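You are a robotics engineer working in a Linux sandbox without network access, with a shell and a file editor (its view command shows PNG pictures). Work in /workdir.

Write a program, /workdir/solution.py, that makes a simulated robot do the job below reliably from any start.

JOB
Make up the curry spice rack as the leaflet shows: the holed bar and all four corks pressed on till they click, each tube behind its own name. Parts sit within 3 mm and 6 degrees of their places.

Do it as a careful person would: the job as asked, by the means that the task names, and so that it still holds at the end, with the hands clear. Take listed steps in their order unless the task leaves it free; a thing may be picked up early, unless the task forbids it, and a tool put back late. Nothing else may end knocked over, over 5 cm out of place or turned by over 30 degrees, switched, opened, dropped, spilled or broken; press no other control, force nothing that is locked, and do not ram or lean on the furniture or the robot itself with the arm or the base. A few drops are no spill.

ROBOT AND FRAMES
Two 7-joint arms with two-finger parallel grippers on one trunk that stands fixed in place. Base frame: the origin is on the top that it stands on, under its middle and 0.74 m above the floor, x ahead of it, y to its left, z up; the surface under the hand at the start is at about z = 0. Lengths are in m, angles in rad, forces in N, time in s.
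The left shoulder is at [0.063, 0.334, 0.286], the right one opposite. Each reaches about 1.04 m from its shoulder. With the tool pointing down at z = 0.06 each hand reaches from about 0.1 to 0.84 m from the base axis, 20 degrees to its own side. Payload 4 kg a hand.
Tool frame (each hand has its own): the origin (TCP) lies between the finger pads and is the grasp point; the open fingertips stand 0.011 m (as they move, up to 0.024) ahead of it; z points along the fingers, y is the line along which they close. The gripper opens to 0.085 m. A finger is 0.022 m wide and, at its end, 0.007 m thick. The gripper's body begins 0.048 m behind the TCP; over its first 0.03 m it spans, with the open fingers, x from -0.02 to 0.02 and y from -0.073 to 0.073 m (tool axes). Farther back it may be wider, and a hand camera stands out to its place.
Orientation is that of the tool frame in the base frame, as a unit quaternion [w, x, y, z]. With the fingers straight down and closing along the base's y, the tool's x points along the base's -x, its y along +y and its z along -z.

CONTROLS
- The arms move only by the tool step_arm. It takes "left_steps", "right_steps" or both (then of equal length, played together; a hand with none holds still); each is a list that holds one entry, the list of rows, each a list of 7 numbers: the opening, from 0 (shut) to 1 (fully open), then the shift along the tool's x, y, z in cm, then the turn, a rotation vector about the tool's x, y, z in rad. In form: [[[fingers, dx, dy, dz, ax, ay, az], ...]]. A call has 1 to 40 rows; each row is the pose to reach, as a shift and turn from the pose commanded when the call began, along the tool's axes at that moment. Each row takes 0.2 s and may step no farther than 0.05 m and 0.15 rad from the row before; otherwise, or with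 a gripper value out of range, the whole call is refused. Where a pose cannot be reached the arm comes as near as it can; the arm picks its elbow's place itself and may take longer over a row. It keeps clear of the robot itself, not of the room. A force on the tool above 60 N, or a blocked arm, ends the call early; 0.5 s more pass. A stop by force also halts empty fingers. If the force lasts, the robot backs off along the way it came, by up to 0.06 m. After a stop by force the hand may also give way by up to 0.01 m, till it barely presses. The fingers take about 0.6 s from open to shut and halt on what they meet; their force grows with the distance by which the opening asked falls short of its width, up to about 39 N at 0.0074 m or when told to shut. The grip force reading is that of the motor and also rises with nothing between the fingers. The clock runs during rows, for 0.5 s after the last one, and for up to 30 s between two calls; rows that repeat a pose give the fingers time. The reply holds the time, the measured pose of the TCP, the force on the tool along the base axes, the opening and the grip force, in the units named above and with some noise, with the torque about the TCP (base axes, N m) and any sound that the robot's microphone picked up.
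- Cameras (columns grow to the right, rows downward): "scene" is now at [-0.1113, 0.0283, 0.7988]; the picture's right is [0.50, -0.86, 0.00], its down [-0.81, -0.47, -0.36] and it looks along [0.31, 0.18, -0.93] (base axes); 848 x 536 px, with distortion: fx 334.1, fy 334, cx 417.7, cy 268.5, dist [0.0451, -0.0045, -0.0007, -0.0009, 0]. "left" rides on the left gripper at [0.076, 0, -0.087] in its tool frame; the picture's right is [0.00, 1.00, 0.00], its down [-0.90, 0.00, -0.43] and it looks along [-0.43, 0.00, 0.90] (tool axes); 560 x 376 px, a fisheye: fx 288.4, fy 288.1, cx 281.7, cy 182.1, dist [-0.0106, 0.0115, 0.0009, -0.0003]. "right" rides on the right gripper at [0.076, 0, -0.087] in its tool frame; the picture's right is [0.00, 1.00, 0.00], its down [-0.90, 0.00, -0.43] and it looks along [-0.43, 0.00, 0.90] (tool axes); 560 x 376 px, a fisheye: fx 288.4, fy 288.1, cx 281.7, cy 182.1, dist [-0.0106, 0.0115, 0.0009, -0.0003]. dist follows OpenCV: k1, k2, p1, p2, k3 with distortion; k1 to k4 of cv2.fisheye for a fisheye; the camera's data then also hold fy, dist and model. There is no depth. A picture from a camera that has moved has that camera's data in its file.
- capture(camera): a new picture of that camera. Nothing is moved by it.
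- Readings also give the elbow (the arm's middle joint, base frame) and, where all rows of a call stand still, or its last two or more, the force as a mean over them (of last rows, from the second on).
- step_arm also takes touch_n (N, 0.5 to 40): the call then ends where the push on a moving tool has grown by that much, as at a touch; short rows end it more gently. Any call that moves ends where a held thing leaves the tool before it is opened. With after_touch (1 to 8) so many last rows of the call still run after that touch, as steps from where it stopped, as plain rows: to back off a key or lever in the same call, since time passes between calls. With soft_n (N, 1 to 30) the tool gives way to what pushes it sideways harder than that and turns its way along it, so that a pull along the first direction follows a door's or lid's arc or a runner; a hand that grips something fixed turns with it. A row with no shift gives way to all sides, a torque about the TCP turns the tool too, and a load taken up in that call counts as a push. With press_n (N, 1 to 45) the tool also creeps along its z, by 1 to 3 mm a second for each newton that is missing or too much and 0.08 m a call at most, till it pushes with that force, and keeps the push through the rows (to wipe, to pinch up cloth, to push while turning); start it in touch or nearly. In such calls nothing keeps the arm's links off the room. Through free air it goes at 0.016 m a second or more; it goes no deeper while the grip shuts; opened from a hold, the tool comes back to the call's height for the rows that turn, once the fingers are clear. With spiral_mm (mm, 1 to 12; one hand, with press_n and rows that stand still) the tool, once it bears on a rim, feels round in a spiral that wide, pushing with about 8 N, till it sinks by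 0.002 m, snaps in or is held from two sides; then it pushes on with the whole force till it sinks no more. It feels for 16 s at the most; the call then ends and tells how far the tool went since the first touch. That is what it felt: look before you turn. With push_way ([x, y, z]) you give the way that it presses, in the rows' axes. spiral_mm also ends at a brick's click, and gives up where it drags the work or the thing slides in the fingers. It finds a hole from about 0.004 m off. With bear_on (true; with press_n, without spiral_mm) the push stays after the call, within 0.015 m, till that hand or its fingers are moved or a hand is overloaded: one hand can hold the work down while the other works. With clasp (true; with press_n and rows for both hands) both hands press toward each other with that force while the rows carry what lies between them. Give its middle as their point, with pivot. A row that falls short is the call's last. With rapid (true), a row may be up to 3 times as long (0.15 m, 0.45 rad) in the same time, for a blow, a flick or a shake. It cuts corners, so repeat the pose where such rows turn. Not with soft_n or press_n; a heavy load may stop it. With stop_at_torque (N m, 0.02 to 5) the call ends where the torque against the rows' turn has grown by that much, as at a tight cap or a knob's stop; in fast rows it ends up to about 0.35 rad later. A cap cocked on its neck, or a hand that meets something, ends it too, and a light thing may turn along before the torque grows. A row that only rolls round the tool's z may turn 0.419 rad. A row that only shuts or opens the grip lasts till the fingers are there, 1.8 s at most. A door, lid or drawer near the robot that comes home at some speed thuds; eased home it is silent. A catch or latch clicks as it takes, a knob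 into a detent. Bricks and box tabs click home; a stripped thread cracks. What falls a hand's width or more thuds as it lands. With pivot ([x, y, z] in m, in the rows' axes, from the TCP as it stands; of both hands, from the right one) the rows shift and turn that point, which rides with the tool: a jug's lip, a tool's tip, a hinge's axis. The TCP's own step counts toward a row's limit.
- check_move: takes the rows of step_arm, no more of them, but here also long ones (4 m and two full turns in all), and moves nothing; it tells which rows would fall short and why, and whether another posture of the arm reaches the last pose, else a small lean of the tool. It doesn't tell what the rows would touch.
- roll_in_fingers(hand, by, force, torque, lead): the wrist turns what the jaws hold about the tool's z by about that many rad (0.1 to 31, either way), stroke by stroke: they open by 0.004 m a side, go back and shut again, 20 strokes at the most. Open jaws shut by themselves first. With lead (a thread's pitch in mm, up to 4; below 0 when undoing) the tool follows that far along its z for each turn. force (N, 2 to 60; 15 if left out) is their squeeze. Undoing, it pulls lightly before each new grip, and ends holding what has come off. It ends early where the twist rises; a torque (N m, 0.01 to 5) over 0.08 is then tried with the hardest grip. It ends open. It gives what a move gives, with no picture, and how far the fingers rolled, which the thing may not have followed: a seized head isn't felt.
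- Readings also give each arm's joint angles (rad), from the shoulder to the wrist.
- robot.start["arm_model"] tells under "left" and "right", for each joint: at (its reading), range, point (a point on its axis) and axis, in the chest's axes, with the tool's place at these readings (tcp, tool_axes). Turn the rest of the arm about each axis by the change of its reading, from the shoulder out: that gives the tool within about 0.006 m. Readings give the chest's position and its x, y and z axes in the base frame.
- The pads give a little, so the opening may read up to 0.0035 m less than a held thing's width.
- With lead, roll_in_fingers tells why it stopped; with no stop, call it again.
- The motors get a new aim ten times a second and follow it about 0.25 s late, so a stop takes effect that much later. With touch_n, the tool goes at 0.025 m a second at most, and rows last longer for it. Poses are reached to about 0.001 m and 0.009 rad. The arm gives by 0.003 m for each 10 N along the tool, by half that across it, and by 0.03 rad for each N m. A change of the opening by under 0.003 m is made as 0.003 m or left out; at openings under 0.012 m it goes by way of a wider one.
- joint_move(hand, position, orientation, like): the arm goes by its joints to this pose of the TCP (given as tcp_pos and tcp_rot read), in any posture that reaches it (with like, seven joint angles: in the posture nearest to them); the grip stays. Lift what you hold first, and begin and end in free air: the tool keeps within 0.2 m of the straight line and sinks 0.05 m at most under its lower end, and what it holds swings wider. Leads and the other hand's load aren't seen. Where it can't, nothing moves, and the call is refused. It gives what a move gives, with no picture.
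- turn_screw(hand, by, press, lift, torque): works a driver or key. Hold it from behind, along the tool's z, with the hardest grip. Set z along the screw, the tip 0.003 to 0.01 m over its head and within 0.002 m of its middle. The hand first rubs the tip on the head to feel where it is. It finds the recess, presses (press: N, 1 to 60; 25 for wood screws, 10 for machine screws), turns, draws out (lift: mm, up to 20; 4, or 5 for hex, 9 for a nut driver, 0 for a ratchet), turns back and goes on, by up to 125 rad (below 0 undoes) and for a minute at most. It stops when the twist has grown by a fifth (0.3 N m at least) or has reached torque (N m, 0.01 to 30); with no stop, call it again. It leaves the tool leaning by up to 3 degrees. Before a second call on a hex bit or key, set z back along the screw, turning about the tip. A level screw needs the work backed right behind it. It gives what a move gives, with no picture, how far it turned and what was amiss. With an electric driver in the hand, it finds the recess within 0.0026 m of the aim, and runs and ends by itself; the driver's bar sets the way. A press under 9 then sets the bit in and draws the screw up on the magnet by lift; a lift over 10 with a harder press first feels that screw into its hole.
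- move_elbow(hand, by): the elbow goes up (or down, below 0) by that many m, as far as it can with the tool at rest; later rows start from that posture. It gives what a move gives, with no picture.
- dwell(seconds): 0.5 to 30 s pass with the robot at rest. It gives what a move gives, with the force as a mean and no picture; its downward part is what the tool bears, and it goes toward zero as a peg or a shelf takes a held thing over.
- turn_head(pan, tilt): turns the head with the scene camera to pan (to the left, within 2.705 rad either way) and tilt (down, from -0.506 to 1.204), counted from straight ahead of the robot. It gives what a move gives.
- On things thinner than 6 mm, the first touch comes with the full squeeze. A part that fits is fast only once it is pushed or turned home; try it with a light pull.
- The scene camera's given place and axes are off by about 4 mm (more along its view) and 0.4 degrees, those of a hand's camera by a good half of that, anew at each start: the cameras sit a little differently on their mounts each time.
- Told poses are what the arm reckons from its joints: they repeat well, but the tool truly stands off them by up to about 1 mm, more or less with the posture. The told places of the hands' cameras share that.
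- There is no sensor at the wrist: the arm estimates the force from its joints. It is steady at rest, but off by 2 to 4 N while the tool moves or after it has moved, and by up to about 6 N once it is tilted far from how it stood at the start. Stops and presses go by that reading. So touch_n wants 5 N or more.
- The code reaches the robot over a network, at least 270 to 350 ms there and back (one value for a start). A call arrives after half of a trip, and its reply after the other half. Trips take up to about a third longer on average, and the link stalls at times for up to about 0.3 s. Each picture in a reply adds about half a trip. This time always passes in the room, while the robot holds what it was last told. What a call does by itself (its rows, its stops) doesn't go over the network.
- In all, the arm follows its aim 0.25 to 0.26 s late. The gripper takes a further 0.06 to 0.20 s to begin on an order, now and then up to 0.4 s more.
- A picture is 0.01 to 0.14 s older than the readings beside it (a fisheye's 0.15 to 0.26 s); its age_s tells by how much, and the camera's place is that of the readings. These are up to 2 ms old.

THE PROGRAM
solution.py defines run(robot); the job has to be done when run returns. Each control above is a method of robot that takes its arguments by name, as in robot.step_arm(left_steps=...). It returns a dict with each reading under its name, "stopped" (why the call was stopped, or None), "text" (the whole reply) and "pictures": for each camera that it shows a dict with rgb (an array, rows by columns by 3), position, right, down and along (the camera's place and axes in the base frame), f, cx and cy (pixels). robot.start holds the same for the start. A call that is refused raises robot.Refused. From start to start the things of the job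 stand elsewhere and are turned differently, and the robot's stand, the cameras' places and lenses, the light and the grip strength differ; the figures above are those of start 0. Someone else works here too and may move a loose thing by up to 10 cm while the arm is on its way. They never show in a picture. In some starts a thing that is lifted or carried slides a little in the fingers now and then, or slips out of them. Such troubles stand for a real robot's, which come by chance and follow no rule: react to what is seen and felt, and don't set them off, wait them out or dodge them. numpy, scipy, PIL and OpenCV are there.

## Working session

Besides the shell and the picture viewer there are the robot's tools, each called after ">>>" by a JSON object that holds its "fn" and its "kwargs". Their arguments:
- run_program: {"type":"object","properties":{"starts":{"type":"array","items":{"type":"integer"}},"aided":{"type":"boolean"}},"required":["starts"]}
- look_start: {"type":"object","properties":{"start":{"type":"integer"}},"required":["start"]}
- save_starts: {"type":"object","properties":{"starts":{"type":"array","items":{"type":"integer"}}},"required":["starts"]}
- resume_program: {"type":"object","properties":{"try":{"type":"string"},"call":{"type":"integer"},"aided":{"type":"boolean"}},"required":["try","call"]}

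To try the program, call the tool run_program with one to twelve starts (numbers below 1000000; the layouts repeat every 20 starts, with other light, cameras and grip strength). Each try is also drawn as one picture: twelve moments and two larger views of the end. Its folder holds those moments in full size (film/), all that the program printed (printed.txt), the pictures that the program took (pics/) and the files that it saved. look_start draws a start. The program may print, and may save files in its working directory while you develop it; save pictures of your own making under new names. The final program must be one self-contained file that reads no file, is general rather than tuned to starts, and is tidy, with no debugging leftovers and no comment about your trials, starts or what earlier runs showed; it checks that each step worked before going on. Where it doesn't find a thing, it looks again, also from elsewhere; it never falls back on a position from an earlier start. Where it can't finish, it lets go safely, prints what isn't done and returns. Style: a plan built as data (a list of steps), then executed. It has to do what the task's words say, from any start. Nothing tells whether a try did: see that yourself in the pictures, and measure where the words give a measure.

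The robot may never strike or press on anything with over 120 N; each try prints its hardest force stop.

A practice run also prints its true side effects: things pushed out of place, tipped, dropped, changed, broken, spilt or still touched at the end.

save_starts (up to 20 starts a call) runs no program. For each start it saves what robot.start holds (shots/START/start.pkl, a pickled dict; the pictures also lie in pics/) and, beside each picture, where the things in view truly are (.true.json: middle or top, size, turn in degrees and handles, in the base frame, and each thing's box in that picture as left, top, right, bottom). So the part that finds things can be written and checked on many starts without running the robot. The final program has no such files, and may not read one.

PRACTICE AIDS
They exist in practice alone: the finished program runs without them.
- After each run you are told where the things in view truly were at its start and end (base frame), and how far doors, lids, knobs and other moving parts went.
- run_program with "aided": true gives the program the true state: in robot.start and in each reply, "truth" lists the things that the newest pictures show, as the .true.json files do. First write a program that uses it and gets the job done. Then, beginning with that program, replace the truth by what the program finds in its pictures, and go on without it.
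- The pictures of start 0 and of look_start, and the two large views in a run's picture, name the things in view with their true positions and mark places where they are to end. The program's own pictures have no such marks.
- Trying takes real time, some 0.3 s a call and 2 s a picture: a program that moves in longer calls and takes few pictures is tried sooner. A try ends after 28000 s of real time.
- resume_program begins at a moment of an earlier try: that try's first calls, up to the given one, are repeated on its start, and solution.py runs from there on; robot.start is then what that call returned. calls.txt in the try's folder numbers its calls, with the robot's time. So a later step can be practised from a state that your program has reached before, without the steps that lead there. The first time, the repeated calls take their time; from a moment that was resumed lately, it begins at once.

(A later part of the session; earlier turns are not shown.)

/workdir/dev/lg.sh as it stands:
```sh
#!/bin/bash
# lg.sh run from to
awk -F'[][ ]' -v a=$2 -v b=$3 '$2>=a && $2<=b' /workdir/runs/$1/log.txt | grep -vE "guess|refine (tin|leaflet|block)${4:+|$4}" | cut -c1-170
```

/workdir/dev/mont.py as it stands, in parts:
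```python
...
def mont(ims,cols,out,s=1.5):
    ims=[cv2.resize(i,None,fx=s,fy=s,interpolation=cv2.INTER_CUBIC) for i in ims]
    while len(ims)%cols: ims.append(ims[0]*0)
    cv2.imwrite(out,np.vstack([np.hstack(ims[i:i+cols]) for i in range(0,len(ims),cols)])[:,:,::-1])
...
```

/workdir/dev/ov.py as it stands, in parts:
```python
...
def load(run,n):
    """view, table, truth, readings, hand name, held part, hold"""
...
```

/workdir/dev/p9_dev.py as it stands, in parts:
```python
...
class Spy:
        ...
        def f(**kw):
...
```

>>> {"fn": "run_program", "kwargs": {"starts": [20,22,23,24,5,7,29,28], "aided": true}}

```text
start 20: the program ran to its end; ended at 744 s after 371 calls; force stops 0; side effects: none; picture: runs/018_start20/film.png
truly, at the start (base frame, m): spice rack middle [0.104, 0.158, 0.04], turned -80.0 degrees; turmeric tube middle [0.156, -0.136, 0.063], turned -116.0 degrees; chilli tube middle [0.203, -0.043, 0.063], turned -116.0 degrees; cumin tube middle [0.133, -0.183, 0.063], turned -116.0 degrees; cardamom tube middle [0.18, -0.09, 0.063], turned -116.0 degrees; holed bar middle [0.241, 0.369, 0.006], turned 168.0 degrees; cork stopper middle [0.197, 0.167, 0.013], turned -166.0 degrees; cork stopper middle [0.288, 0.159, 0.013], turned -63.0 degrees; cork stopper middle [0.204, 0.074, 0.013], turned -134.0 degrees; cork stopper middle [0.286, 0.235, 0.013], turned -91.0 degrees; leaflet middle [0.475, 0.104, 0.133], turned -87.0 degrees; chilli storage tin middle [0.504, 0.53, 0.06], turned -94.0 degrees; cumin storage tin middle [0.501, -0.23, 0.06], turned -96.0 degrees; turmeric storage tin middle [0.513, 0.65, 0.06], turned -85.0 degrees; cardamom storage tin middle [0.502, -0.35, 0.06], turned -96.0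 degrees; filling block middle [0.168, -0.113, 0.015], turned -116.0 degrees
truly, at the end (base frame, m): spice rack middle [0.105, 0.156, 0.04], turned -80.0 degrees; turmeric tube middle [0.095, 0.212, 0.07], turned -79.0 degrees; chilli tube middle [0.101, 0.175, 0.07], turned -84.0 degrees; cumin tube middle [0.108, 0.137, 0.07], turned -79.0 degrees; cardamom tube middle [0.114, 0.101, 0.07], turned -80.0 degrees; holed bar middle [0.105, 0.156, 0.076], turned 100.0 degrees; cork stopper middle [0.108, 0.137, 0.127], turned -96.0 degrees; cork stopper middle [0.095, 0.212, 0.127], turned -98.0 degrees; cork stopper middle [0.114, 0.101, 0.127], turned 176.0 degrees; cork stopper middle [0.101, 0.175, 0.127], turned -141.0 degrees
312 SETBACK the cork doesn't show on its seat
The rack is made up: the bar and the four corks have clicked.
371 VERDICT OK [0.  0.5 0.9 0.7 1.5 0.2 0.8 0.4 1.4] [1, -4, 1, 0] snaps 5 cpu 42

start 22: the program ran to its end; ended at 1185 s after 519 calls; force stops 0; side effects: none; picture: runs/018_start22/film.png
truly, at the start (base frame, m): spice rack middle [0.307, 0.115, 0.04], turned -90.0 degrees; turmeric tube middle [0.381, -0.208, 0.063], turned -57.0 degrees; chilli tube middle [0.325, -0.121, 0.063], turned -57.0 degrees; cumin tube middle [0.409, -0.252, 0.063], turned -57.0 degrees; cardamom tube middle [0.353, -0.165, 0.063], turned -57.0 degrees; holed bar middle [0.37, 0.369, 0.006], turned 11.0 degrees; cork stopper middle [0.18, 0.066, 0.013], turned 61.0 degrees; cork stopper middle [0.343, 0.265, 0.013], turned -104.0 degrees; cork stopper middle [0.213, 0.229, 0.013], turned -169.0 degrees; cork stopper middle [0.428, 0.186, 0.013], turned -40.0 degrees; filling block middle [0.367, -0.187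, 0.015], turned -57.0 degrees; leaflet middle [0.622, 0.121, 0.133], turned -87.0 degrees; cumin storage tin middle [0.651, -0.28, 0.06], turned -96.0 degrees; cardamom storage tin middle [0.652, -0.4, 0.06], turned -96.0 degrees; chilli storage tin middle [0.654, 0.48, 0.06], turned -94.0 degrees
truly, at the end (base frame, m): spice rack middle [0.308, 0.115, 0.04], turned -90.0 degrees; turmeric tube middle [0.308, 0.172, 0.07], turned -89.0 degrees; chilli tube middle [0.308, 0.134, 0.07], turned -90.0 degrees; cumin tube middle [0.308, 0.096, 0.07], turned -90.0 degrees; cardamom tube middle [0.309, 0.058, 0.07], turned -90.0 degrees; holed bar middle [0.308, 0.115, 0.076], turned -90.0 degrees; cork stopper middle [0.309, 0.058, 0.127], turned -178.0 degrees; cork stopper middle [0.308, 0.096, 0.127], turned 129.0 degrees; cork stopper middle [0.308, 0.134, 0.127], turned 162.0 degrees; cork stopper middle [0.308, 0.172, 0.127], turned -55.0 degrees
230 SETBACK the cork slipped out of the fingers
233 DROPPED cork [([0.229, 0.326, 0.013], 180)]
301 SETBACK the cork slipped out of the fingers
304 DROPPED cork [([0.229, 0.326, 0.013], 180), ([0.356, 0.307, 0.013], 180)]
411 SETBACK no hand can take the cork as it lies
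The rack is made up: the bar and the four corks have clicked.
517 VERDICT OK [0.  0.5 0.5 0.5 1.1 0.  0.  0.  1. ] [1, 0, 0, 0] snaps 5 cpu 99

start 23: the program ran to its end; ended at 3158 s after 1158 calls; force stops 0; side effects: none; picture: runs/018_start23/film.png
truly, at the start (base frame, m): spice rack middle [0.35, -0.024, 0.04], turned 114.0 degrees; turmeric tube middle [0.209, -0.238, 0.063], turned -80.0 degrees; chilli tube middle [0.191, -0.136, 0.063], turned -80.0 degrees; cumin tube middle [0.217, -0.29, 0.063], turned -80.0 degrees; cardamom tube middle [0.2, -0.187, 0.063], turned -80.0 degrees; holed bar middle [0.318, 0.281, 0.006], turned -80.0 degrees; cork stopper middle [0.42, 0.172, 0.013], turned 90.0 degrees; cork stopper middle [0.144, 0.245, 0.013], turned 125.0 degrees; cork stopper middle [0.18, 0.035, 0.013], turned -143.0 degrees; cork stopper middle [0.153, 0.11, 0.013], turned -93.0 degrees; leaflet middle [0.63, 0.035, 0.133], turned -90.0 degrees; cumin storage tin middle [0.651, -0.38, 0.06], turned -96.0 degrees; cardamom storage tin middle [0.652, -0.5, 0.06], turned -96.0 degrees; chilli storage tin middle [0.654, 0.38, 0.06], turned -94.0 degrees; filling block middle [0.204, -0.213, 0.015], turned -80.0 degrees
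truly, at the end (base frame, m): spice rack middle [0.35, -0.024, 0.04], turned 114.0 degrees; turmeric tube middle [0.373, -0.076, 0.07], turned 114.0 degrees; chilli tube middle [0.358, -0.042, 0.07], turned 113.0 degrees; cumin tube middle [0.344, -0.007, 0.07], turned 111.0 degrees; cardamom tube middle [0.327, 0.028, 0.07], turned 112.0 degrees; holed bar middle [0.35, -0.024, 0.076], turned -66.0 degrees; cork stopper middle [0.18, 0.0, 0.014], turned 120.0 degrees; cork stopper middle [0.328, -0.033, 0.037], turned -40.0 degrees; cork stopper middle [0.373, -0.076, 0.127], turned -119.0 degrees; cork stopper middle [0.358, -0.042, 0.127], turned -123.0 degrees
51 SETBACK things round the bar are no longer as they were
215 SETBACK the cork slipped out of the fingers
218 DROPPED cork [([0.514, 0.075, 0.015], 90)]
336 SETBACK the cork slipped out of the fingers
340 DROPPED cork [([0.514, 0.075, 0.015], 90), ([0.328, -0.033, 0.037], 90)]
370 SETBACK the cork doesn't show as it should
391 SETBACK the cork doesn't show as it should
630 SETBACK no hand can take the cork as it lies
764 SETBACK no hand can take the cork as it lies
875 SETBACK no hand can take the cork as it lies
888 SETBACK no hand can take the cork as it lies
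901 SETBACK no hand can take the cork as it lies
914 SETBACK no hand can take the cork as it lies
1008 SETBACK the cork doesn't show as it should
1152 SETBACK no hand can take the cork as it lies
Could not put a cork on the cumin tube: no hand can take the cork as it lies.
Not done: put a cork on the cumin tube; press the cumin tube's cork on; put a cork on the cardamom tube; press the cardamom tube's cork on
1155 VERDICT BAD [ 0.   0.5  0.9  1.8  0.5  0.2  0.7 38.7 76.7] [0, -1, -3, -2] snaps 3 cpu 350

start 24: the program ran to its end; ended at 1595 s after 687 calls; force stops 2, the hardest at 72 N; side effects: none; picture: runs/018_start24/film.png
truly, at the start (base frame, m): spice rack middle [0.141, 0.022, 0.04], turned -96.0 degrees; turmeric tube middle [0.262, -0.246, 0.063], turned -123.0 degrees; chilli tube middle [0.319, -0.159, 0.063], turned -123.0 degrees; cumin tube middle [0.234, -0.29, 0.063], turned -123.0 degrees; cardamom tube middle [0.291, -0.203, 0.063], turned -123.0 degrees; holed bar middle [0.252, 0.22, 0.006], turned -85.0 degrees; cork stopper middle [0.045, -0.081, 0.013], turned 53.0 degrees; cork stopper middle [0.056, 0.2, 0.013], turned 98.0 degrees; cork stopper middle [0.345, 0.165, 0.013], turned -116.0 degrees; cork stopper middle [0.282, -0.039, 0.013], turned -30.0 degrees; leaflet middle [0.484, 0.004, 0.133], turned -89.0 degrees; cumin storage tin middle [0.501, -0.38, 0.06], turned -96.0 degrees; filling block middle [0.277, -0.225, 0.015], turned -123.0 degrees; cardamom storage tin middle [0.502, -0.5, 0.06], turned -96.0 degrees; chilli storage tin middle [0.504, 0.38, 0.06], turned -94.0 degrees
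truly, at the end (base frame, m): spice rack middle [0.141, 0.022, 0.04], turned -97.0 degrees; turmeric tube middle [0.148, 0.078, 0.07], turned -95.0 degrees; chilli tube middle [0.144, 0.041, 0.07], turned -96.0 degrees; cumin tube middle [0.14, 0.003, 0.07], turned -96.0 degrees; cardamom tube middle [0.135, -0.034, 0.07], turned -97.0 degrees; holed bar middle [0.141, 0.022, 0.076], turned -97.0 degrees; cork stopper middle [0.148, 0.078, 0.127], turned -18.0 degrees; cork stopper middle [0.019, 0.266, 0.015], turned 119.0 degrees; cork stopper middle [0.14, 0.003, 0.127], turned 99.0 degrees; cork stopper middle [0.144, 0.041, 0.127], turned 32.0 degrees
200 SETBACK the cork slipped out of the fingers
203 DROPPED cork [([0.32, -0.004, 0.013], 180)]
236 SETBACK the cork slipped out of the fingers
239 DROPPED cork [([0.185, 0.193, 0.013], 68), ([0.32, -0.004, 0.013], 180)]
274 SETBACK the cork slipped out of the fingers
278 DROPPED cork [([0.019, 0.266, 0.015], 90), ([0.185, 0.193, 0.013], 68), ([0.32, -0.004, 0.013], 180)]
315 SETBACK the cork slipped out of the fingers
318 DROPPED cork [([0.146, 0.079, 0.132], 21), ([0.019, 0.266, 0.015], 90), ([0.185, 0.193, 0.013], 68), ([0.32, -0.004, 0.013]
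559 SETBACK no hand can take the cork as it lies
614 SETBACK the left hand didn't get through: the arm fell short
626 SETBACK the left hand didn't get through: stopped in row 3 (left hand): the held thing left the tool; the commanded po
637 SETBACK the left hand didn't get through: stopped in row 22 (left hand): the force on the tool passed its limit at 72 
649 SETBACK the left hand didn't get through: stopped in row 4 (left hand): the held thing left the tool; the commanded po
660 SETBACK the left hand didn't get through: stopped in row 4 (left hand): the held thing left the tool; the commanded po
671 SETBACK the left hand didn't get through: stopped in row 3 (left hand): the held thing left the tool; the commanded po
680 SETBACK the left hand didn't get through: stopped in row 22 (left hand): the force on the tool passed its limit at 62 
Could not put a cork on the cardamom tube: the left hand didn't get through: stopped in row 22 (left hand): the force on the tool passed its limit at 62 N (the readings are from after the stop); the commanded pose is now the measured one.
Not done: put a cork on the cardamom tube; press the cardamom tube's cork on
683 VERDICT BAD [ 0.   0.8  0.9  1.4  1.2  0.6  0.7  1.3 38. ] [2, 1, 1, 0] snaps 4 cpu 123

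start 5: the program ran to its end; ended at 1442 s after 635 calls; force stops 0; side effects: none; picture: runs/018_start5/film.png
truly, at the start (base frame, m): spice rack middle [0.354, 0.029, 0.04], turned -47.0 degrees; turmeric tube middle [0.237, -0.253, 0.063], turned -125.0 degrees; chilli tube middle [0.297, -0.168, 0.063], turned -125.0 degrees; cumin tube middle [0.208, -0.296, 0.063], turned -125.0 degrees; cardamom tube middle [0.267, -0.21, 0.063], turned -125.0 degrees; holed bar middle [0.403, 0.256, 0.006], turned -87.0 degrees; cork stopper middle [0.177, 0.048, 0.013], turned -97.0 degrees; cork stopper middle [0.317, 0.205, 0.013], turned -15.0 degrees; cork stopper middle [0.462, 0.234, 0.013], turned -82.0 degrees; cork stopper middle [0.466, 0.16, 0.013], turned 175.0 degrees; leaflet middle [0.61, 0.019, 0.133], turned -90.0 degrees; filling block middle [0.252, -0.232, 0.015], turned -125.0 degrees; cumin storage tin middle [0.651, -0.33, 0.06], turned -96.0 degrees; chilli storage tin middle [0.654, 0.43, 0.06], turned -94.0 degrees
truly, at the end (base frame, m): spice rack middle [0.354, 0.029, 0.04], turned -47.0 degrees; turmeric tube middle [0.315, 0.07, 0.07], turned -47.0 degrees; chilli tube middle [0.342, 0.043, 0.07], turned -47.0 degrees; cumin tube middle [0.368, 0.015, 0.07], turned -45.0 degrees; cardamom tube middle [0.394, -0.012, 0.07], turned -46.0 degrees; holed bar middle [0.354, 0.029, 0.076], turned -47.0 degrees; cork stopper middle [0.315, 0.07, 0.127], turned -68.0 degrees; cork stopper middle [0.368, 0.015, 0.127], turned 161.0 degrees; cork stopper middle [0.394, -0.012, 0.127], turned -93.0 degrees; cork stopper middle [0.342, 0.043, 0.127], turned 174.0 degrees
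55 SETBACK the bar slipped out of the fingers
58 DROPPED bar [([0.4, 0.256, 0.006], 0)]
256 SETBACK the cork slipped out of the fingers
259 DROPPED cork [([0.356, 0.194, 0.013], 68)]
325 SETBACK the cork slipped out of the fingers
328 DROPPED cork [([0.446, 0.208, 0.013], 68), ([0.356, 0.194, 0.013], 68)]
396 SETBACK the cork slipped out of the fingers
399 DROPPED cork [([0.446, 0.208, 0.013], 68), ([0.085, -0.186, 0.015], 90)]
489 SETBACK no hand can take the cork as it lies
The rack is made up: the bar and the four corks have clicked.
631 VERDICT OK [0.  0.9 1.1 1.2 1.4 0.7 1.  1.  1.3] [0, 0, 2, 1] snaps 5 cpu 117

start 7: the program ran to its end; ended at 907 s after 376 calls; force stops 0; side effects: none; picture: runs/018_start7/film.png
truly, at the start (base frame, m): spice rack middle [0.221, -0.012, 0.04], turned -82.0 degrees; turmeric tube middle [0.212, -0.35, 0.063], turned -117.0 degrees; chilli tube middle [0.259, -0.257, 0.063], turned -117.0 degrees; cumin tube middle [0.189, -0.396, 0.063], turned -117.0 degrees; cardamom tube middle [0.236, -0.303, 0.063], turned -117.0 degrees; holed bar middle [0.356, -0.076, 0.006], turned -62.0 degrees; cork stopper middle [0.041, 0.215, 0.013], turned -2.0 degrees; cork stopper middle [0.189, 0.161, 0.013], turned -132.0 degrees; cork stopper middle [0.29, 0.164, 0.013], turned 32.0 degrees; cork stopper middle [0.128, -0.006, 0.013], turned 171.0 degrees; leaflet middle [0.577, -0.143, 0.133], turned -93.0 degrees; cumin storage tin middle [0.601, -0.43, 0.06], turned -96.0 degrees; filling block middle [0.224, -0.326, 0.015], turned -117.0 degrees; cardamom storage tin middle [0.602, -0.55, 0.06], turned -96.0 degrees; chilli storage tin middle [0.604, 0.33, 0.06], turned -94.0 degrees
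truly, at the end (base frame, m): spice rack middle [0.222, -0.012, 0.04], turned -82.0 degrees; turmeric tube middle [0.214, 0.044, 0.07], turned -83.0 degrees; chilli tube middle [0.219, 0.006, 0.07], turned -82.0 degrees; cumin tube middle [0.225, -0.031, 0.07], turned -81.0 degrees; cardamom tube middle [0.229, -0.069, 0.07], turned -82.0 degrees; holed bar middle [0.222, -0.012, 0.076], turned -82.0 degrees; cork stopper middle [0.097, 0.137, 0.013], turned 70.0 degrees; cork stopper middle [0.216, 0.162, 0.015], turned -87.0 degrees; cork stopper middle [0.214, 0.044, 0.127], turned 40.0 degrees; cork stopper middle [0.219, 0.006, 0.127], turned 104.0 degrees
237 SETBACK the cork slipped out of the fingers
240 DROPPED cork [([0.216, 0.162, 0.015], 90)]
268 SETBACK the cork slipped out of the fingers
272 DROPPED cork [([0.097, 0.137, 0.013], 180), ([0.216, 0.162, 0.015], 90)]
321 SETBACK the right hand didn't get through: the arm fell short
328 SETBACK the right hand didn't get through: the arm fell short
335 SETBACK the right hand didn't get through: the arm fell short
342 SETBACK the right hand didn't get through: the arm fell short
349 SETBACK the right hand didn't get through: the arm fell short
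356 SETBACK the right hand didn't get through: the arm fell short
363 SETBACK the right hand didn't get through: the arm fell short
370 SETBACK the right hand didn't get through: the arm fell short
Could not put a cork on the cumin tube: the right hand didn't get through: the arm fell short.
Not done: put a cork on the cumin tube; press the cumin tube's cork on; put a cork on the cardamom tube; press the cardamom tube's cork on
374 VERDICT BAD [ 0.   0.7  1.   0.6  1.2  0.5  0.9 37.2 75.2] [-1, 0, 1, 0] snaps 3 cpu 72

start 29: the program ran to its end; ended at 1254 s after 559 calls; force stops 0; side effects: none; picture: runs/018_start29/film.png
truly, at the start (base frame, m): spice rack middle [0.244, 0.138, 0.04], turned -84.0 degrees; turmeric tube middle [0.222, -0.211, 0.063], turned -106.0 degrees; chilli tube middle [0.252, -0.111, 0.063], turned -106.0 degrees; cumin tube middle [0.208, -0.261, 0.063], turned -106.0 degrees; cardamom tube middle [0.237, -0.161, 0.063], turned -106.0 degrees; holed bar middle [0.345, 0.22, 0.006], turned -99.0 degrees; cork stopper middle [0.088, 0.005, 0.013], turned -65.0 degrees; cork stopper middle [0.328, 0.008, 0.013], turned -99.0 degrees; cork stopper middle [0.176, -0.026, 0.013], turned -171.0 degrees; cork stopper middle [0.106, 0.098, 0.013], turned 111.0 degrees; leaflet middle [0.553, 0.164, 0.133], turned -96.0 degrees; chilli storage tin middle [0.604, 0.48, 0.06], turned -94.0 degrees; cumin storage tin middle [0.601, -0.28, 0.06], turned -96.0 degrees; filling block middle [0.23, -0.186, 0.015], turned -106.0 degrees; cardamom storage tin middle [0.602, -0.4, 0.06], turned -96.0 degrees; turmeric storage tin middle [0.613, 0.6, 0.06], turned -85.0 degrees
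truly, at the end (base frame, m): spice rack middle [0.245, 0.138, 0.04], turned -85.0 degrees; turmeric tube middle [0.24, 0.195, 0.07], turned -86.0 degrees; chilli tube middle [0.242, 0.157, 0.07], turned -85.0 degrees; cumin tube middle [0.246, 0.12, 0.07], turned -85.0 degrees; cardamom tube middle [0.25, 0.081, 0.07], turned -85.0 degrees; holed bar middle [0.245, 0.138, 0.076], turned -85.0 degrees; cork stopper middle [0.242, 0.157, 0.127], turned -149.0 degrees; cork stopper middle [0.246, 0.12, 0.127], turned 114.0 degrees; cork stopper middle [0.24, 0.195, 0.127], turned -152.0 degrees; cork stopper middle [0.299, 0.13, 0.013], turned 77.0 degrees
217 SETBACK the cork slipped out of the fingers
221 DROPPED cork [([0.241, 0.195, 0.132], 22)]
262 SETBACK the cork slipped out of the fingers
265 DROPPED cork [([0.344, 0.176, 0.013], 180)]
303 SETBACK the cork slipped out of the fingers
306 DROPPED cork [([0.344, 0.176, 0.013], 180), ([0.244, 0.158, 0.132], 20)]
451 SETBACK no hand can take the cork as it lies
479 SETBACK no hand can take the cork as it lies
491 SETBACK no hand can take the cork as it lies
504 SETBACK no hand can take the cork as it lies
516 SETBACK no hand can take the cork as it lies
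529 SETBACK no hand can take the cork as it lies
541 SETBACK no hand can take the cork as it lies
554 SETBACK no hand can take the cork as it lies
Could not put a cork on the cardamom tube: no hand can take the cork as it lies.
Not done: put a cork on the cardamom tube; press the cardamom tube's cork on
555 VERDICT BAD [ 0.   0.5  1.4  1.2  0.5  0.2  1.3  1.1 39. ] [-1, 0, 0, 0] snaps 4 cpu 120

start 28: the program ran to its end; ended at 1065 s after 461 calls; force stops 0; side effects: none; picture: runs/018_start28/film.png
truly, at the start (base frame, m): spice rack middle [0.234, 0.087, 0.04], turned -163.0 degrees; turmeric tube middle [0.414, -0.297, 0.063], turned -85.0 degrees; chilli tube middle [0.404, -0.193, 0.063], turned -85.0 degrees; cumin tube middle [0.419, -0.349, 0.063], turned -85.0 degrees; cardamom tube middle [0.409, -0.245, 0.063], turned -85.0 degrees; holed bar middle [0.323, 0.269, 0.006], turned -96.0 degrees; cork stopper middle [0.093, 0.216, 0.013], turned -130.0 degrees; cork stopper middle [0.291, -0.03, 0.013], turned -100.0 degrees; cork stopper middle [0.326, -0.123, 0.013], turned 10.0 degrees; cork stopper middle [0.211, -0.072, 0.013], turned 112.0 degrees; leaflet middle [0.548, 0.101, 0.133], turned -91.0 degrees; filling block middle [0.411, -0.271, 0.015], turned -85.0 degrees; cumin storage tin middle [0.651, -0.38, 0.06], turned -96.0 degrees; cardamom storage tin middle [0.652, -0.5, 0.06], turned -96.0 degrees
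truly, at the end (base frame, m): spice rack middle [0.234, 0.087, 0.04], turned -163.0 degrees; turmeric tube middle [0.289, 0.104, 0.07], turned -162.0 degrees; chilli tube middle [0.253, 0.093, 0.07], turned -167.0 degrees; cumin tube middle [0.216, 0.081, 0.07], turned -160.0 degrees; cardamom tube middle [0.18, 0.07, 0.07], turned -163.0 degrees; holed bar middle [0.234, 0.087, 0.076], turned -163.0 degrees; cork stopper middle [0.289, 0.104, 0.127], turned -7.0 degrees; cork stopper middle [0.148, -0.232, 0.013], turned 50.0 degrees; cork stopper middle [0.303, 0.05, 0.013], turned 46.0 degrees; cork stopper middle [0.277, 0.023, 0.013], turned 79.0 degrees
203 SETBACK the cork slipped out of the fingers
206 DROPPED cork [([0.277, 0.023, 0.013], 68)]
236 SETBACK the cork slipped out of the fingers
239 DROPPED cork [([0.277, 0.023, 0.013], 68)]
271 SETBACK the cork slipped out of the fingers
275 DROPPED cork [([0.33, -0.091, 0.013], 180), ([0.277, 0.023, 0.013], 68)]
344 SETBACK the cork slipped out of the fingers
347 DROPPED cork [([0.148, -0.232, 0.013], 180), ([0.277, 0.023, 0.013], 68)]
372 SETBACK no hand can take the cork as it lies
386 SETBACK no hand can take the cork as it lies
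400 SETBACK no hand can take the cork as it lies
414 SETBACK no hand can take the cork as it lies
428 SETBACK no hand can take the cork as it lies
442 SETBACK no hand can take the cork as it lies
456 SETBACK no hand can take the cork as it lies
Could not put a cork on the chilli tube: no hand can take the cork as it lies.
Not done: put a cork on the chilli tube; press the chilli tube's cork on; put a cork on the cumin tube; press the cumin tube's cork on; put a cork on the cardamom tube; press the cardamom tube's cork on
457 VERDICT BAD [  0.    0.8   1.1   0.7   0.8   0.6  38.6  76.6 114.6] [1, -4, 3, 0] snaps 2 cpu 124
```

```bash
cd /workdir; f(){ dev/lg.sh $1 $2 $3 "seek|refine|  seat|STEP" | sed -E 's/ d=\[[^]]*\] r=\[[^]]*\]//'; }; echo == 7; f 018_start7 300 330; echo == 28; f 018_start28 344 388; echo == 29; f 018_start29 345 492
```

```text
== 7
[301 669s] held cork q=0.79 at [ 0.159 -0.002  0.162] ERR [ 0.6  0.  -0.7] yaw -5.5 tilt 0/0.3 [0.79 0.68 0.57 0.42 0.23]
[303 676s] short 0.7 True [-0.2 -0.1 -1.2]
[313 689s] press 15 [-0.4 -1.2 15.3] [0.8 2.  0.3] 0
[314 690s] HEARD snap
[314 690s] press 20 [ 0.  -1.3 18.5] [ 0.9  2.  -0.6] 1
[318 700s] grasp right 7.42 [ 0.86  0.66  0.02  1.92 -0.96] [1.17 0.53 0.03 0.52 0.61]
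[321 715s] SETBACK the right hand didn't get through: the arm fell short
[325 727s] grasp right 7.42 [ 0.86  0.66  0.02  1.92 -0.96] [1.17 0.53 0.03 0.52 0.61]
[328 741s] SETBACK the right hand didn't get through: the arm fell short
== 28
[344 740s] SETBACK the cork slipped out of the fingers
[347 748s] DROPPED cork [([0.148, -0.232, 0.013], 180), ([0.277, 0.023, 0.013], 68)]
[357 769s] locate cork q=0.68 at [0.467 0.036 0.014] ERR [163.7 -14.2   1.3] yaw -47.6 tilt 0/68.8
[369 801s] locate cork q=0.65 at [ 0.466 -0.066  0.014] ERR [ 163.4 -115.9    1.3] yaw -46.6 tilt 0/68.8
[372 814s] SETBACK no hand can take the cork as it lies
[382 836s] locate cork q=0.84 at [0.276 0.025 0.014] ERR [-0.9  2.2  1.3] yaw 36.0 tilt 68/68.8
[386 856s] SETBACK no hand can take the cork as it lies
== 29
[345 732s] short 28.7 True [-3.6  1.6  3.1]
[348 734s] held cork q=0.91 at [0.182 0.153 0.161] ERR [-0.7  1.7 -0.5] yaw 64.5 tilt 0/0.2 [0.91 0.83 0.04 0.12 0.23]
[350 740s] short 1.2 True [-0.1  1.7  2.7]
[360 754s] press 15 [-2.2  0.6 14.6] [ 1.6 -0.6  0.5] 0
[361 756s] HEARD snap
[361 756s] press 20 [-1.8  2.4 19.6] [ 2.1 -1.1 -0.6] 1
[365 765s] grasp right 6.8 [ 0.58  0.5   0.03  1.11 -0.96] [1.02 0.45 0.03 0.67 0.61]
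[390 830s] locate cork q=0.82 at [ 0.399 -0.115  0.014] ERR [ 0.3 -0.4 -0.6] yaw -88.8 tilt 90/90.0
[393 846s] grasp right 6.53 [ 0.02  0.46  0.03  1.7  -0.8 ] [1.08 0.46 0.03 0.61 0.77]
[417 906s] locate cork q=0.81 at [ 0.391 -0.122  0.013] ERR [ 0.5 -0.7  0. ] yaw -78.9 tilt 0/0.0
[420 922s] grasp right 0.02 [0.56 0.39 0.04 0.02 0.  ] [1.18 0.49 0.15 0.08 0.  ]
[432 943s] held cork q=0.90 at [0.303 0.126 0.178] ERR [-0.2 -1.2  0. ] yaw -18.5 tilt 0/0.3 [0.9  0.79 0.67 0.12 0.23]
[434 945s] held cork q=0.89 at [0.306 0.123 0.161] ERR [-0.5 -1.6 -0.9] yaw -18.5 tilt 0/0.1 [0.89 0.68 0.61 0.17 0.2 ]
[436 951s] short 1.9 True [0.2 0.9 2.5]
[446 964s] press 15 [ 0.4  0.1 14.3] [0.5 2.3 1. ] 0
[447 965s] HEARD snap
[447 965s] press 20 [-0.1 -0.5 19.4] [ 0.8  2.5 -0.1] 1
[451 976s] SETBACK no hand can take the cork as it lies
[462 999s] locate cork q=0.86 at [0.298 0.129 0.013] ERR [-0.6 -0.5 -0.4] yaw 51.6 tilt 68/67.4
[476 1039s] locate cork q=0.91 at [0.297 0.13  0.014] ERR [-1.7 -0.3  1.3] yaw 51.6 tilt 68/68.8
[479 1053s] SETBACK no hand can take the cork as it lies
[489 1073s] locate cork q=0.92 at [0.297 0.13  0.014] ERR [-1.7 -0.3  1.3] yaw 51.7 tilt 68/68.8
[491 1085s] SETBACK no hand can take the cork as it lies
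```

```bash
cd /workdir && f(){ dev/lg.sh $1 $2 $3 "seek|refine|  seat|STEP" | sed -E 's/ d=\[[^]]*\] r=\[[^]]*\]//'; }; echo == 24; f 018_start24 595 640; sed -n '610,640p' runs/018_start24/calls.txt | cut -c1-140 | head -12
```

```text
== 24
[614 1445s] SETBACK the left hand didn't get through: the arm fell short
[626 1469s] STOPPED stopped in row 3 (left hand): the held thing left the tool; the commanded pose is now the measured one
[626 1469s] SETBACK the left hand didn't get through: stopped in row 3 (left hand): the held thing left the tool; the commanded pose is now the measured one
[637 1496s] STOPPED stopped in row 22 (left hand): the force on the tool passed its limit at 72 N (the readings are from after the stop); the commanded pose is now the me
[637 1496s] SETBACK the left hand didn't get through: stopped in row 22 (left hand): the force on the tool passed its limit at 72 N (the readings are from after the stop)
610 1425.5 s capture
611 1426.4 s check_move
612 1430.0 s step_arm
613 1430.5 s capture
614 1431.4 s check_move
615 1438.8 s step_arm
616 1439.2 s capture
617 1439.8 s check_move
618 1445.1 s step_arm
619 1445.5 s check_move
620 1450.9 s step_arm
621 1452.6 s turn_head
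```

```bash
cd /workdir && cat > /tmp/j.py <<'E'
import sys; sys.path.append('/workdir/dev')
from ov import *
r='/workdir/runs/'+sys.argv[1]
for n in sorted(int(f.split('cap')[-1][:-4]) for f in glob.glob(r+'/cap*.pkl')):
    if int(sys.argv[2])<=n<=int(sys.argv[3]):
        l,o=pickle.load(open(f'{r}/cap{n:03d}.pkl','rb'));h=sys.argv[4]
        print(n,list(o['pictures'])[0],np.round(l[h+'_tcp_pos'],3),np.round(l[h+'_joint angles'],2),l[h+'_gripper_width'],[(x[1][:3,3].round(3).tolist(),x[3]) for x in l['state']['things'] if x[0]=='cork' and x[2] is None])
E
python3 /tmp/j.py 018_start24 555 640 left; echo;  python3 /tmp/j.py 018_start7 314 330 right; sed -n '/^def gripper_shape/,$p' dev/p1_geometry.py; grep -n -A3 -E "^(CAMERA_STAND|ARM_FOOT)" dev/p1_geometry.py
```

```text
559 scene [0.157 0.676 0.36 ] [-1.18  0.11  0.14  1.57 -0.02  1.46  0.42] 0.0 [([0.008, 0.261, 0.014], False)]
560 scene [0.157 0.676 0.36 ] [-1.18  0.11  0.14  1.57 -0.02  1.46  0.42] 0.0 [([0.008, 0.261, 0.014], True)]
562 right [0.157 0.676 0.36 ] [-1.18  0.11  0.14  1.57 -0.02  1.46  0.42] 0.0 [([0.008, 0.261, 0.014], True)]
564 right [0.157 0.676 0.36 ] [-1.18  0.11  0.14  1.57 -0.02  1.46  0.42] 0.0 [([0.008, 0.261, 0.014], True)]
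566 right [0.157 0.676 0.36 ] [-1.18  0.11  0.14  1.57 -0.02  1.46  0.42] 0.0 [([0.008, 0.261, 0.014], True)]
568 right [0.157 0.676 0.36 ] [-1.18  0.11  0.14  1.57 -0.02  1.46  0.42] 0.0 [([0.019, 0.267, 0.0], True)]
570 right [0.157 0.676 0.36 ] [-1.18  0.11  0.14  1.57 -0.02  1.46  0.42] 0.0 [([0.019, 0.267, 0.0], True)]
572 right [0.157 0.676 0.36 ] [-1.18  0.11  0.14  1.57 -0.02  1.46  0.42] 0.0 [([0.019, 0.267, 0.0], True)]
575 right [0.157 0.676 0.36 ] [-1.18  0.11  0.14  1.57 -0.02  1.46  0.42] 0.0 [([0.66, -0.316, 0.0], True)]
578 right [0.157 0.676 0.36 ] [-1.18  0.11  0.15  1.57 -0.02  1.46  0.42] 0.0 [([0.66, -0.316, 0.0], True)]
581 right [0.157 0.676 0.36 ] [-1.18  0.11  0.15  1.57 -0.02  1.46  0.42] 0.0 [([0.66, -0.316, 0.0], True)]
585 scene [0.157 0.676 0.36 ] [-1.18  0.11  0.15  1.57 -0.02  1.46  0.42] 0.0 []
587 scene [0.157 0.676 0.36 ] [-1.18  0.11  0.15  1.57 -0.02  1.46  0.42] 0.0 []
591 left [0.149 0.001 0.219] [ 0.63  0.29 -0.83  1.94  0.25  1.03 -1.07] 0.0851 []
594 left [0.136 0.092 0.22 ] [ 0.36 -0.01 -0.88  2.17 -0.    0.97 -0.76] 0.0851 []
597 left [0.3   0.081 0.22 ] [ 0.26  0.26 -0.65  1.93  0.18  1.01 -0.99] 0.0851 []
600 left [0.421 0.15  0.25 ] [ 0.07  0.33 -0.52  1.7   0.18  1.16 -0.97] 0.0851 []
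603 left [0.36  0.34  0.221] [-0.31  0.1  -0.3   2.06  0.04  0.98 -0.83] 0.0851 []
606 left [0.249 0.5   0.22 ] [-0.67 -0.01  0.06  2.18  0.    0.97 -0.8 ] 0.0851 []
609 left [0.55  0.379 0.22 ] [-0.23  0.52 -0.2   1.47  0.1   1.17 -0.89] 0.0851 []
612 left [0.525 0.383 0.127] [-0.62  0.78 -0.9   1.65  0.7   1.09  1.7 ] 0.0866 [([0.528, 0.381, 0.0], True)]
618 scene [0.148 0.665 0.344] [-1.3   0.04  0.02  1.7  -0.    1.34  0.41] 0.0851 [([0.528, 0.381, 0.0], True)]
621 left [0.524 0.384 0.127] [-0.52  0.7  -0.67  1.65  0.52  1.01  1.84] 0.0866 [([0.528, 0.381, 0.0], True)]
624 left [0.538 0.385 0.127] [-0.24  0.58 -0.21  1.72  0.19  0.8   0.22] 0.0866 [([0.528, 0.381, 0.0], True)]
629 scene [0.155 0.677 0.361] [-1.08  0.11  0.25  1.57 -0.03  1.46  0.44] 0.0851 [([0.528, 0.381, 0.0], True)]
632 left [0.526 0.384 0.127] [-0.41  0.65 -0.5   1.65  0.39  0.96  1.96] 0.0866 [([0.528, 0.381, 0.0], True)]
635 left [0.54  0.38  0.127] [-0.22  0.59 -0.11  1.68 -0.    0.84  0.43] 0.0863 [([0.528, 0.381, 0.0], True)]

318 scene [ 0.158 -0.676  0.363] [-0.9   0.11  0.44  1.57 -0.04  1.47  0.45] 0.0 [([0.204, 0.162, 0.014], False), ([0.097, 0.137, 0.026], False)]
325 scene [ 0.156 -0.677  0.36 ] [-1.43  0.11 -0.14  1.57  0.02  1.45  0.38] 0.0416 [([0.204, 0.162, 0.014], False), ([0.097, 0.137, 0.026], False)]
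def gripper_shape(opening):
    """The fingers, their links and the palm, in the tool frame."""
    half, tip = opening / 2, tip_reach(opening)
    outer = min(half + 0.045, 0.075)
    spans = [(0.011, half, half + 0.008, tip - 0.010, tip),
             (0.011, half, half + 0.014, tip - 0.038, tip - 0.010),
             (0.015, half, half + 0.030, tip - 0.052, tip - 0.036),
             (0.020, min(half + 0.002, 0.4 * half + 0.008), outer, -0.052, tip - 0.045)]
    solids = [Prism(0, sign * (y0 + y1) / 2, a, (y1 - y0) / 2, 0, z0, z1)
              for a, y0, y1, z0, z1 in spans for sign in (-1, 1)]
    return Shape(solids + [Prism(0, 0, 0.020, 0.073, 0, -0.078, -0.048)], [])


@lru_cache(maxsize=None)
def hand_points(opening):
    """Points all over the gripper, the hand camera and the wrist, in the tool frame."""
    prisms = gripper_shape(opening).solids + [
        Prism(0.078, 0, 0.027, 0.022, 0, -0.135, -0.070), disc(0, 0.047, -0.36, -0.085),
        Prism(0.050, 0, 0.030, 0.047, 0.01, -0.19, -0.145)]
    return np.vstack([outline(prism, 0.012)[0] + (0, 0, z) for prism in prisms
                      for z in np.linspace(prism.z0, prism.z1, int((prism.z1 - prism.z0) / 0.02) + 2)])


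def size_of(shape):
    """How far the shape reaches from its origin."""
    return max(((abs(p.x) + p.a) ** 2 + p.b ** 2 + p.z1 ** 2) ** 0.5
               for p in shape.solids + shape.glass)


151:ARM_FOOT = Shape([disc(0, 0.055, 0, 0.34)])
152:CAMERA_STAND = Shape([disc(0, 0.053, 0, 0.05)] + [
153-    Prism(x, 0, a, b, 0, z0, z1) for x, a, b, z0, z1 in [
154-        (-0.012, 0.088, 0.027, 0.04, 0.10), (-0.030, 0.040, 0.020, 0.10, 0.20),
155-        (-0.067, 0.045, 0.020, 0.20, 0.35), (-0.125, 0.060, 0.020, 0.35, 0.60)]])
```

```bash
cd /workdir && grep -h "locate cork" runs/018*/log.txt | sed -E 's/.*q=([0-9.]+).*ERR \[([^]]*)\].*tilt ([0-9]+)\/([0-9.]+).*/\1 \2 \3 \4/' | awk '{e=sqrt($2*$2+$3*$3+$4*$4); d=$5-$6; if(d<0)d=-d; k=(e>15)?"FALSE":(d>30)?"WRONGTILT":(d>10)?"tilt10":"ok"; a[k]=a[k] " " $1} END{for(k in a) print k, a[k]}' | cut -c1-700; f(){ dev/lg.sh $1 $2 $3 "seek|refine|  seat|STEP|held|short|press|HEARD|CHECK" | sed -E 's/ d=\[[^]]*\] r=\[[^]]*\]//; s/ +/ /g'; }; f 018_start23 391 640;  echo; f 018_start5 400 560; cat > /tmp/t.py <<'E'
import sys; sys.path.append('/workdir/dev')
from ov import *
for r in sorted(glob.glob('/workdir/runs/01[78]*')):
    ns=sorted(int(f.split('cap')[-1][:-4]) for f in glob.glob(r+'/cap*.pkl'));out=[]
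    for n in (ns[1],ns[-1]):
        l,o=pickle.load(open(f'{r}/cap{n:03d}.pkl','rb'))
        out.append([tuple(x[1][:2,3].round(2).tolist()) for x in l['state']['things'] if x[0]=='tin'])
    print(r[-7:],*out)
E
python3 /tmp/t.py | tr -d ' '
```

```text
FALSE  0.58 0.70 0.68 0.55 0.74 0.82 0.58 0.55 0.90 0.67 0.82 0.57 0.68 0.65 0.93 0.88 0.67 0.90 0.63
ok  0.86 0.86 0.79 0.81 0.93 0.84 0.82 0.94 0.96 0.90 0.87 0.80 0.79 0.88 0.77 0.83 0.84 0.83 0.76 0.87 0.76 0.78 0.81 0.77 0.84 0.72 0.80 0.81 0.83 0.85 0.88 0.81 0.85 0.90 0.82 0.85 0.88 0.81 0.83 0.64 0.93 0.81 0.94 0.94 0.76 0.84 0.79 0.82 0.84 0.79 0.85 0.90 0.82 0.82 0.82 0.81 0.86 0.91 0.92 0.92 0.93 0.93 0.93 0.92 0.93 0.85 0.86 0.78 0.88 0.81 0.70 0.77 0.77 0.84 0.83
[391 905s] SETBACK the cork doesn't show as it should
[438 1026s] locate cork q=0.74 at [ 0.781 -0.516 0.014] ERR [ 407.5 -439. -112.6] yaw 28.8 tilt 0/90.0
[473 1125s] locate cork q=0.87 at [0.514 0.075 0.014] ERR [ 0.4 0.2 -0.6] yaw 89.9 tilt 90/90.0
[475 1137s] grasp right 0.35 [1.36 0.45 0.04 0.75 0. ] [0.77 0.41 0.15 0.82 0. ]
[510 1198s] grasp right 7.18 [0.72 0.61 0.03 2.02 0. ] [ 1.24 0.35 0.03 -2.17 0. ]
[536 1274s] locate cork q=0.80 at [ 0.174 -0.01 0.014] ERR [-0.4 0.2 -0.6] yaw -89.8 tilt 90/90.0
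[539 1290s] grasp left 1.15 [-1.25 0.36 0.03 -0.44 0. ] [-1.22 0.35 0.03 0.57 0. ]
[562 1354s] locate cork q=0.79 at [0.176 0.008 0.014] ERR [ 0.5 -0.6 -0.6] yaw 89.1 tilt 90/90.0
[566 1376s] grasp right 1.14 [1.24 0.36 0.03 0.44 0. ] [ 1.22 0.35 0.03 -0.57 0. ]
[589 1439s] locate cork q=0.88 at [0.182 0.004 0.014] ERR [-0.2 -0.2 -0.6] yaw 89.8 tilt 90/90.0
[593 1458s] grasp left 1.15 [-1.21 0.35 0.03 -0.48 0. ] [-1.22 0.35 0.03 0.57 0. ]
[616 1522s] locate cork q=0.77 at [0.179 0.001 0.014] ERR [ 0.3 0.1 -0.6] yaw 89.0 tilt 90/90.0
[620 1544s] grasp right 1.15 [1.22 0.35 0.03 0.45 0. ] [ 1.22 0.35 0.03 -0.57 0. ]
[630 1575s] SETBACK no hand can take the cork as it lies

[409 872s] locate cork q=0.63 at [0.314 0.108 0.013] ERR [ -1.2 37.6 -114. ] yaw -58.5 tilt 0/0.0
[427 916s] locate cork q=0.78 at [0.446 0.208 0.014] ERR [ 0.4 -0.4 1.3] yaw 2.2 tilt 68/68.8
[429 927s] grasp right 5.02 [ 1.03 0.51 0.03 -0.74 -0.48] [ 0.52 0.39 0.03 -1.44 0.72]
[454 993s] locate cork q=0.88 at [ 0.21 -0.031 0.013] ERR [-0.6 -0.5 -0. ] yaw -42.4 tilt 0/0.0
[457 1008s] grasp left 0.09 [-1.18 0.39 0.04 0.4 0. ] [-0.8 0.44 0.15 0.38 0. ]
[489 1063s] SETBACK no hand can take the cork as it lies
[514 1123s] locate cork q=0.81 at [ 0.085 -0.186 0.014] ERR [ 0.4 -0.4 -0.6] yaw -89.8 tilt 90/90.0
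[517 1140s] grasp left 2.19 [-1.52 0.52 0.03 -2.19 0. ] [-1.18 0.39 0.03 0.53 0. ]
[543 1214s] locate cork q=0.70 at [ 0.217 -0.042 0.014] ERR [-0.3 -0.9 -0.6] yaw 88.9 tilt 90/90.0
[546 1229s] grasp right 0.47 [1.07 0.33 0.03 0.6 0. ] [ 1.11 0.34 0.03 -0.46 0. ]
_start0[(0.49,-0.34)][(0.51,-0.23)]
_start1[(0.67,-0.4),(0.67,-0.28),(0.67,0.48),(0.68,0.6)][(0.65,-0.41),(0.67,-0.29),(0.66,0.48),(0.66,0.59)]
start25[(0.67,0.44),(0.65,-0.45),(0.68,0.56),(0.66,-0.34)][(0.68,0.44),(0.65,-0.46),(0.68,0.56),(0.66,-0.34)]
start26[(0.66,-0.37),(0.65,-0.49),(0.67,0.52),(0.66,0.39)][(0.67,-0.39),(0.65,-0.5),(0.67,0.51),(0.66,0.39)]
start27[(0.59,-0.43),(0.59,-0.55),(0.6,0.33),(0.61,0.44)][(0.6,-0.43),(0.6,-0.55),(0.6,0.33),(0.61,0.44)]
_start8[(0.65,-0.5),(0.65,-0.38)][(0.65,-0.5),(0.65,-0.38)]
start20[(0.51,-0.36)][(0.5,-0.35)]
start22[(0.65,-0.39),(0.64,-0.27),(0.66,0.61)][(0.65,-0.39),(0.65,-0.28),(0.66,0.61)]
start23[(0.67,-0.38),(0.67,-0.5),(0.67,0.5),(0.67,0.38)][(0.65,-0.38),(0.65,-0.5),(0.66,0.5),(0.66,0.38)]
start24[(0.51,-0.38),(0.51,-0.5)][(0.5,-0.38),(0.51,-0.5)]
start28[(0.66,-0.5),(0.72,-0.17),(0.65,-0.38)][(0.65,-0.5),(0.77,-0.19),(0.67,-0.39)]
start29[(0.62,0.61),(0.62,0.49),(0.61,-0.4),(0.72,-0.1)][(0.62,0.61),(0.61,0.49),(0.6,-0.28),(0.74,-0.11)]
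_start5[(0.66,-0.46),(0.66,-0.33)][(0.65,-0.46),(0.65,-0.33)]
_start7[(0.6,-0.43),(0.6,-0.55),(0.6,0.33),(0.61,0.45)][(0.6,-0.43),(0.6,-0.55),(0.6,0.33),(0.61,0.45)]
```

```bash
cd /workdir && cat > /tmp/t.py <<'E'
import sys; sys.path.append('/workdir/dev')
from ov import *
ims=[]
for r in ('018_start24','017_start8','018_start20','018_start29'):
    v,*_=load(r,6);im=v.lens['rgb'][:330,:800]
    ims+=[np.ascontiguousarray(im),np.dstack([v.colours[c][:330,:800]*255 for c in ('white','pale','table')]).astype(np.uint8)]
mont(ims,2,'/tmp/m.png',1)
E
python3 /tmp/t.py
```

```text
(no output)
```

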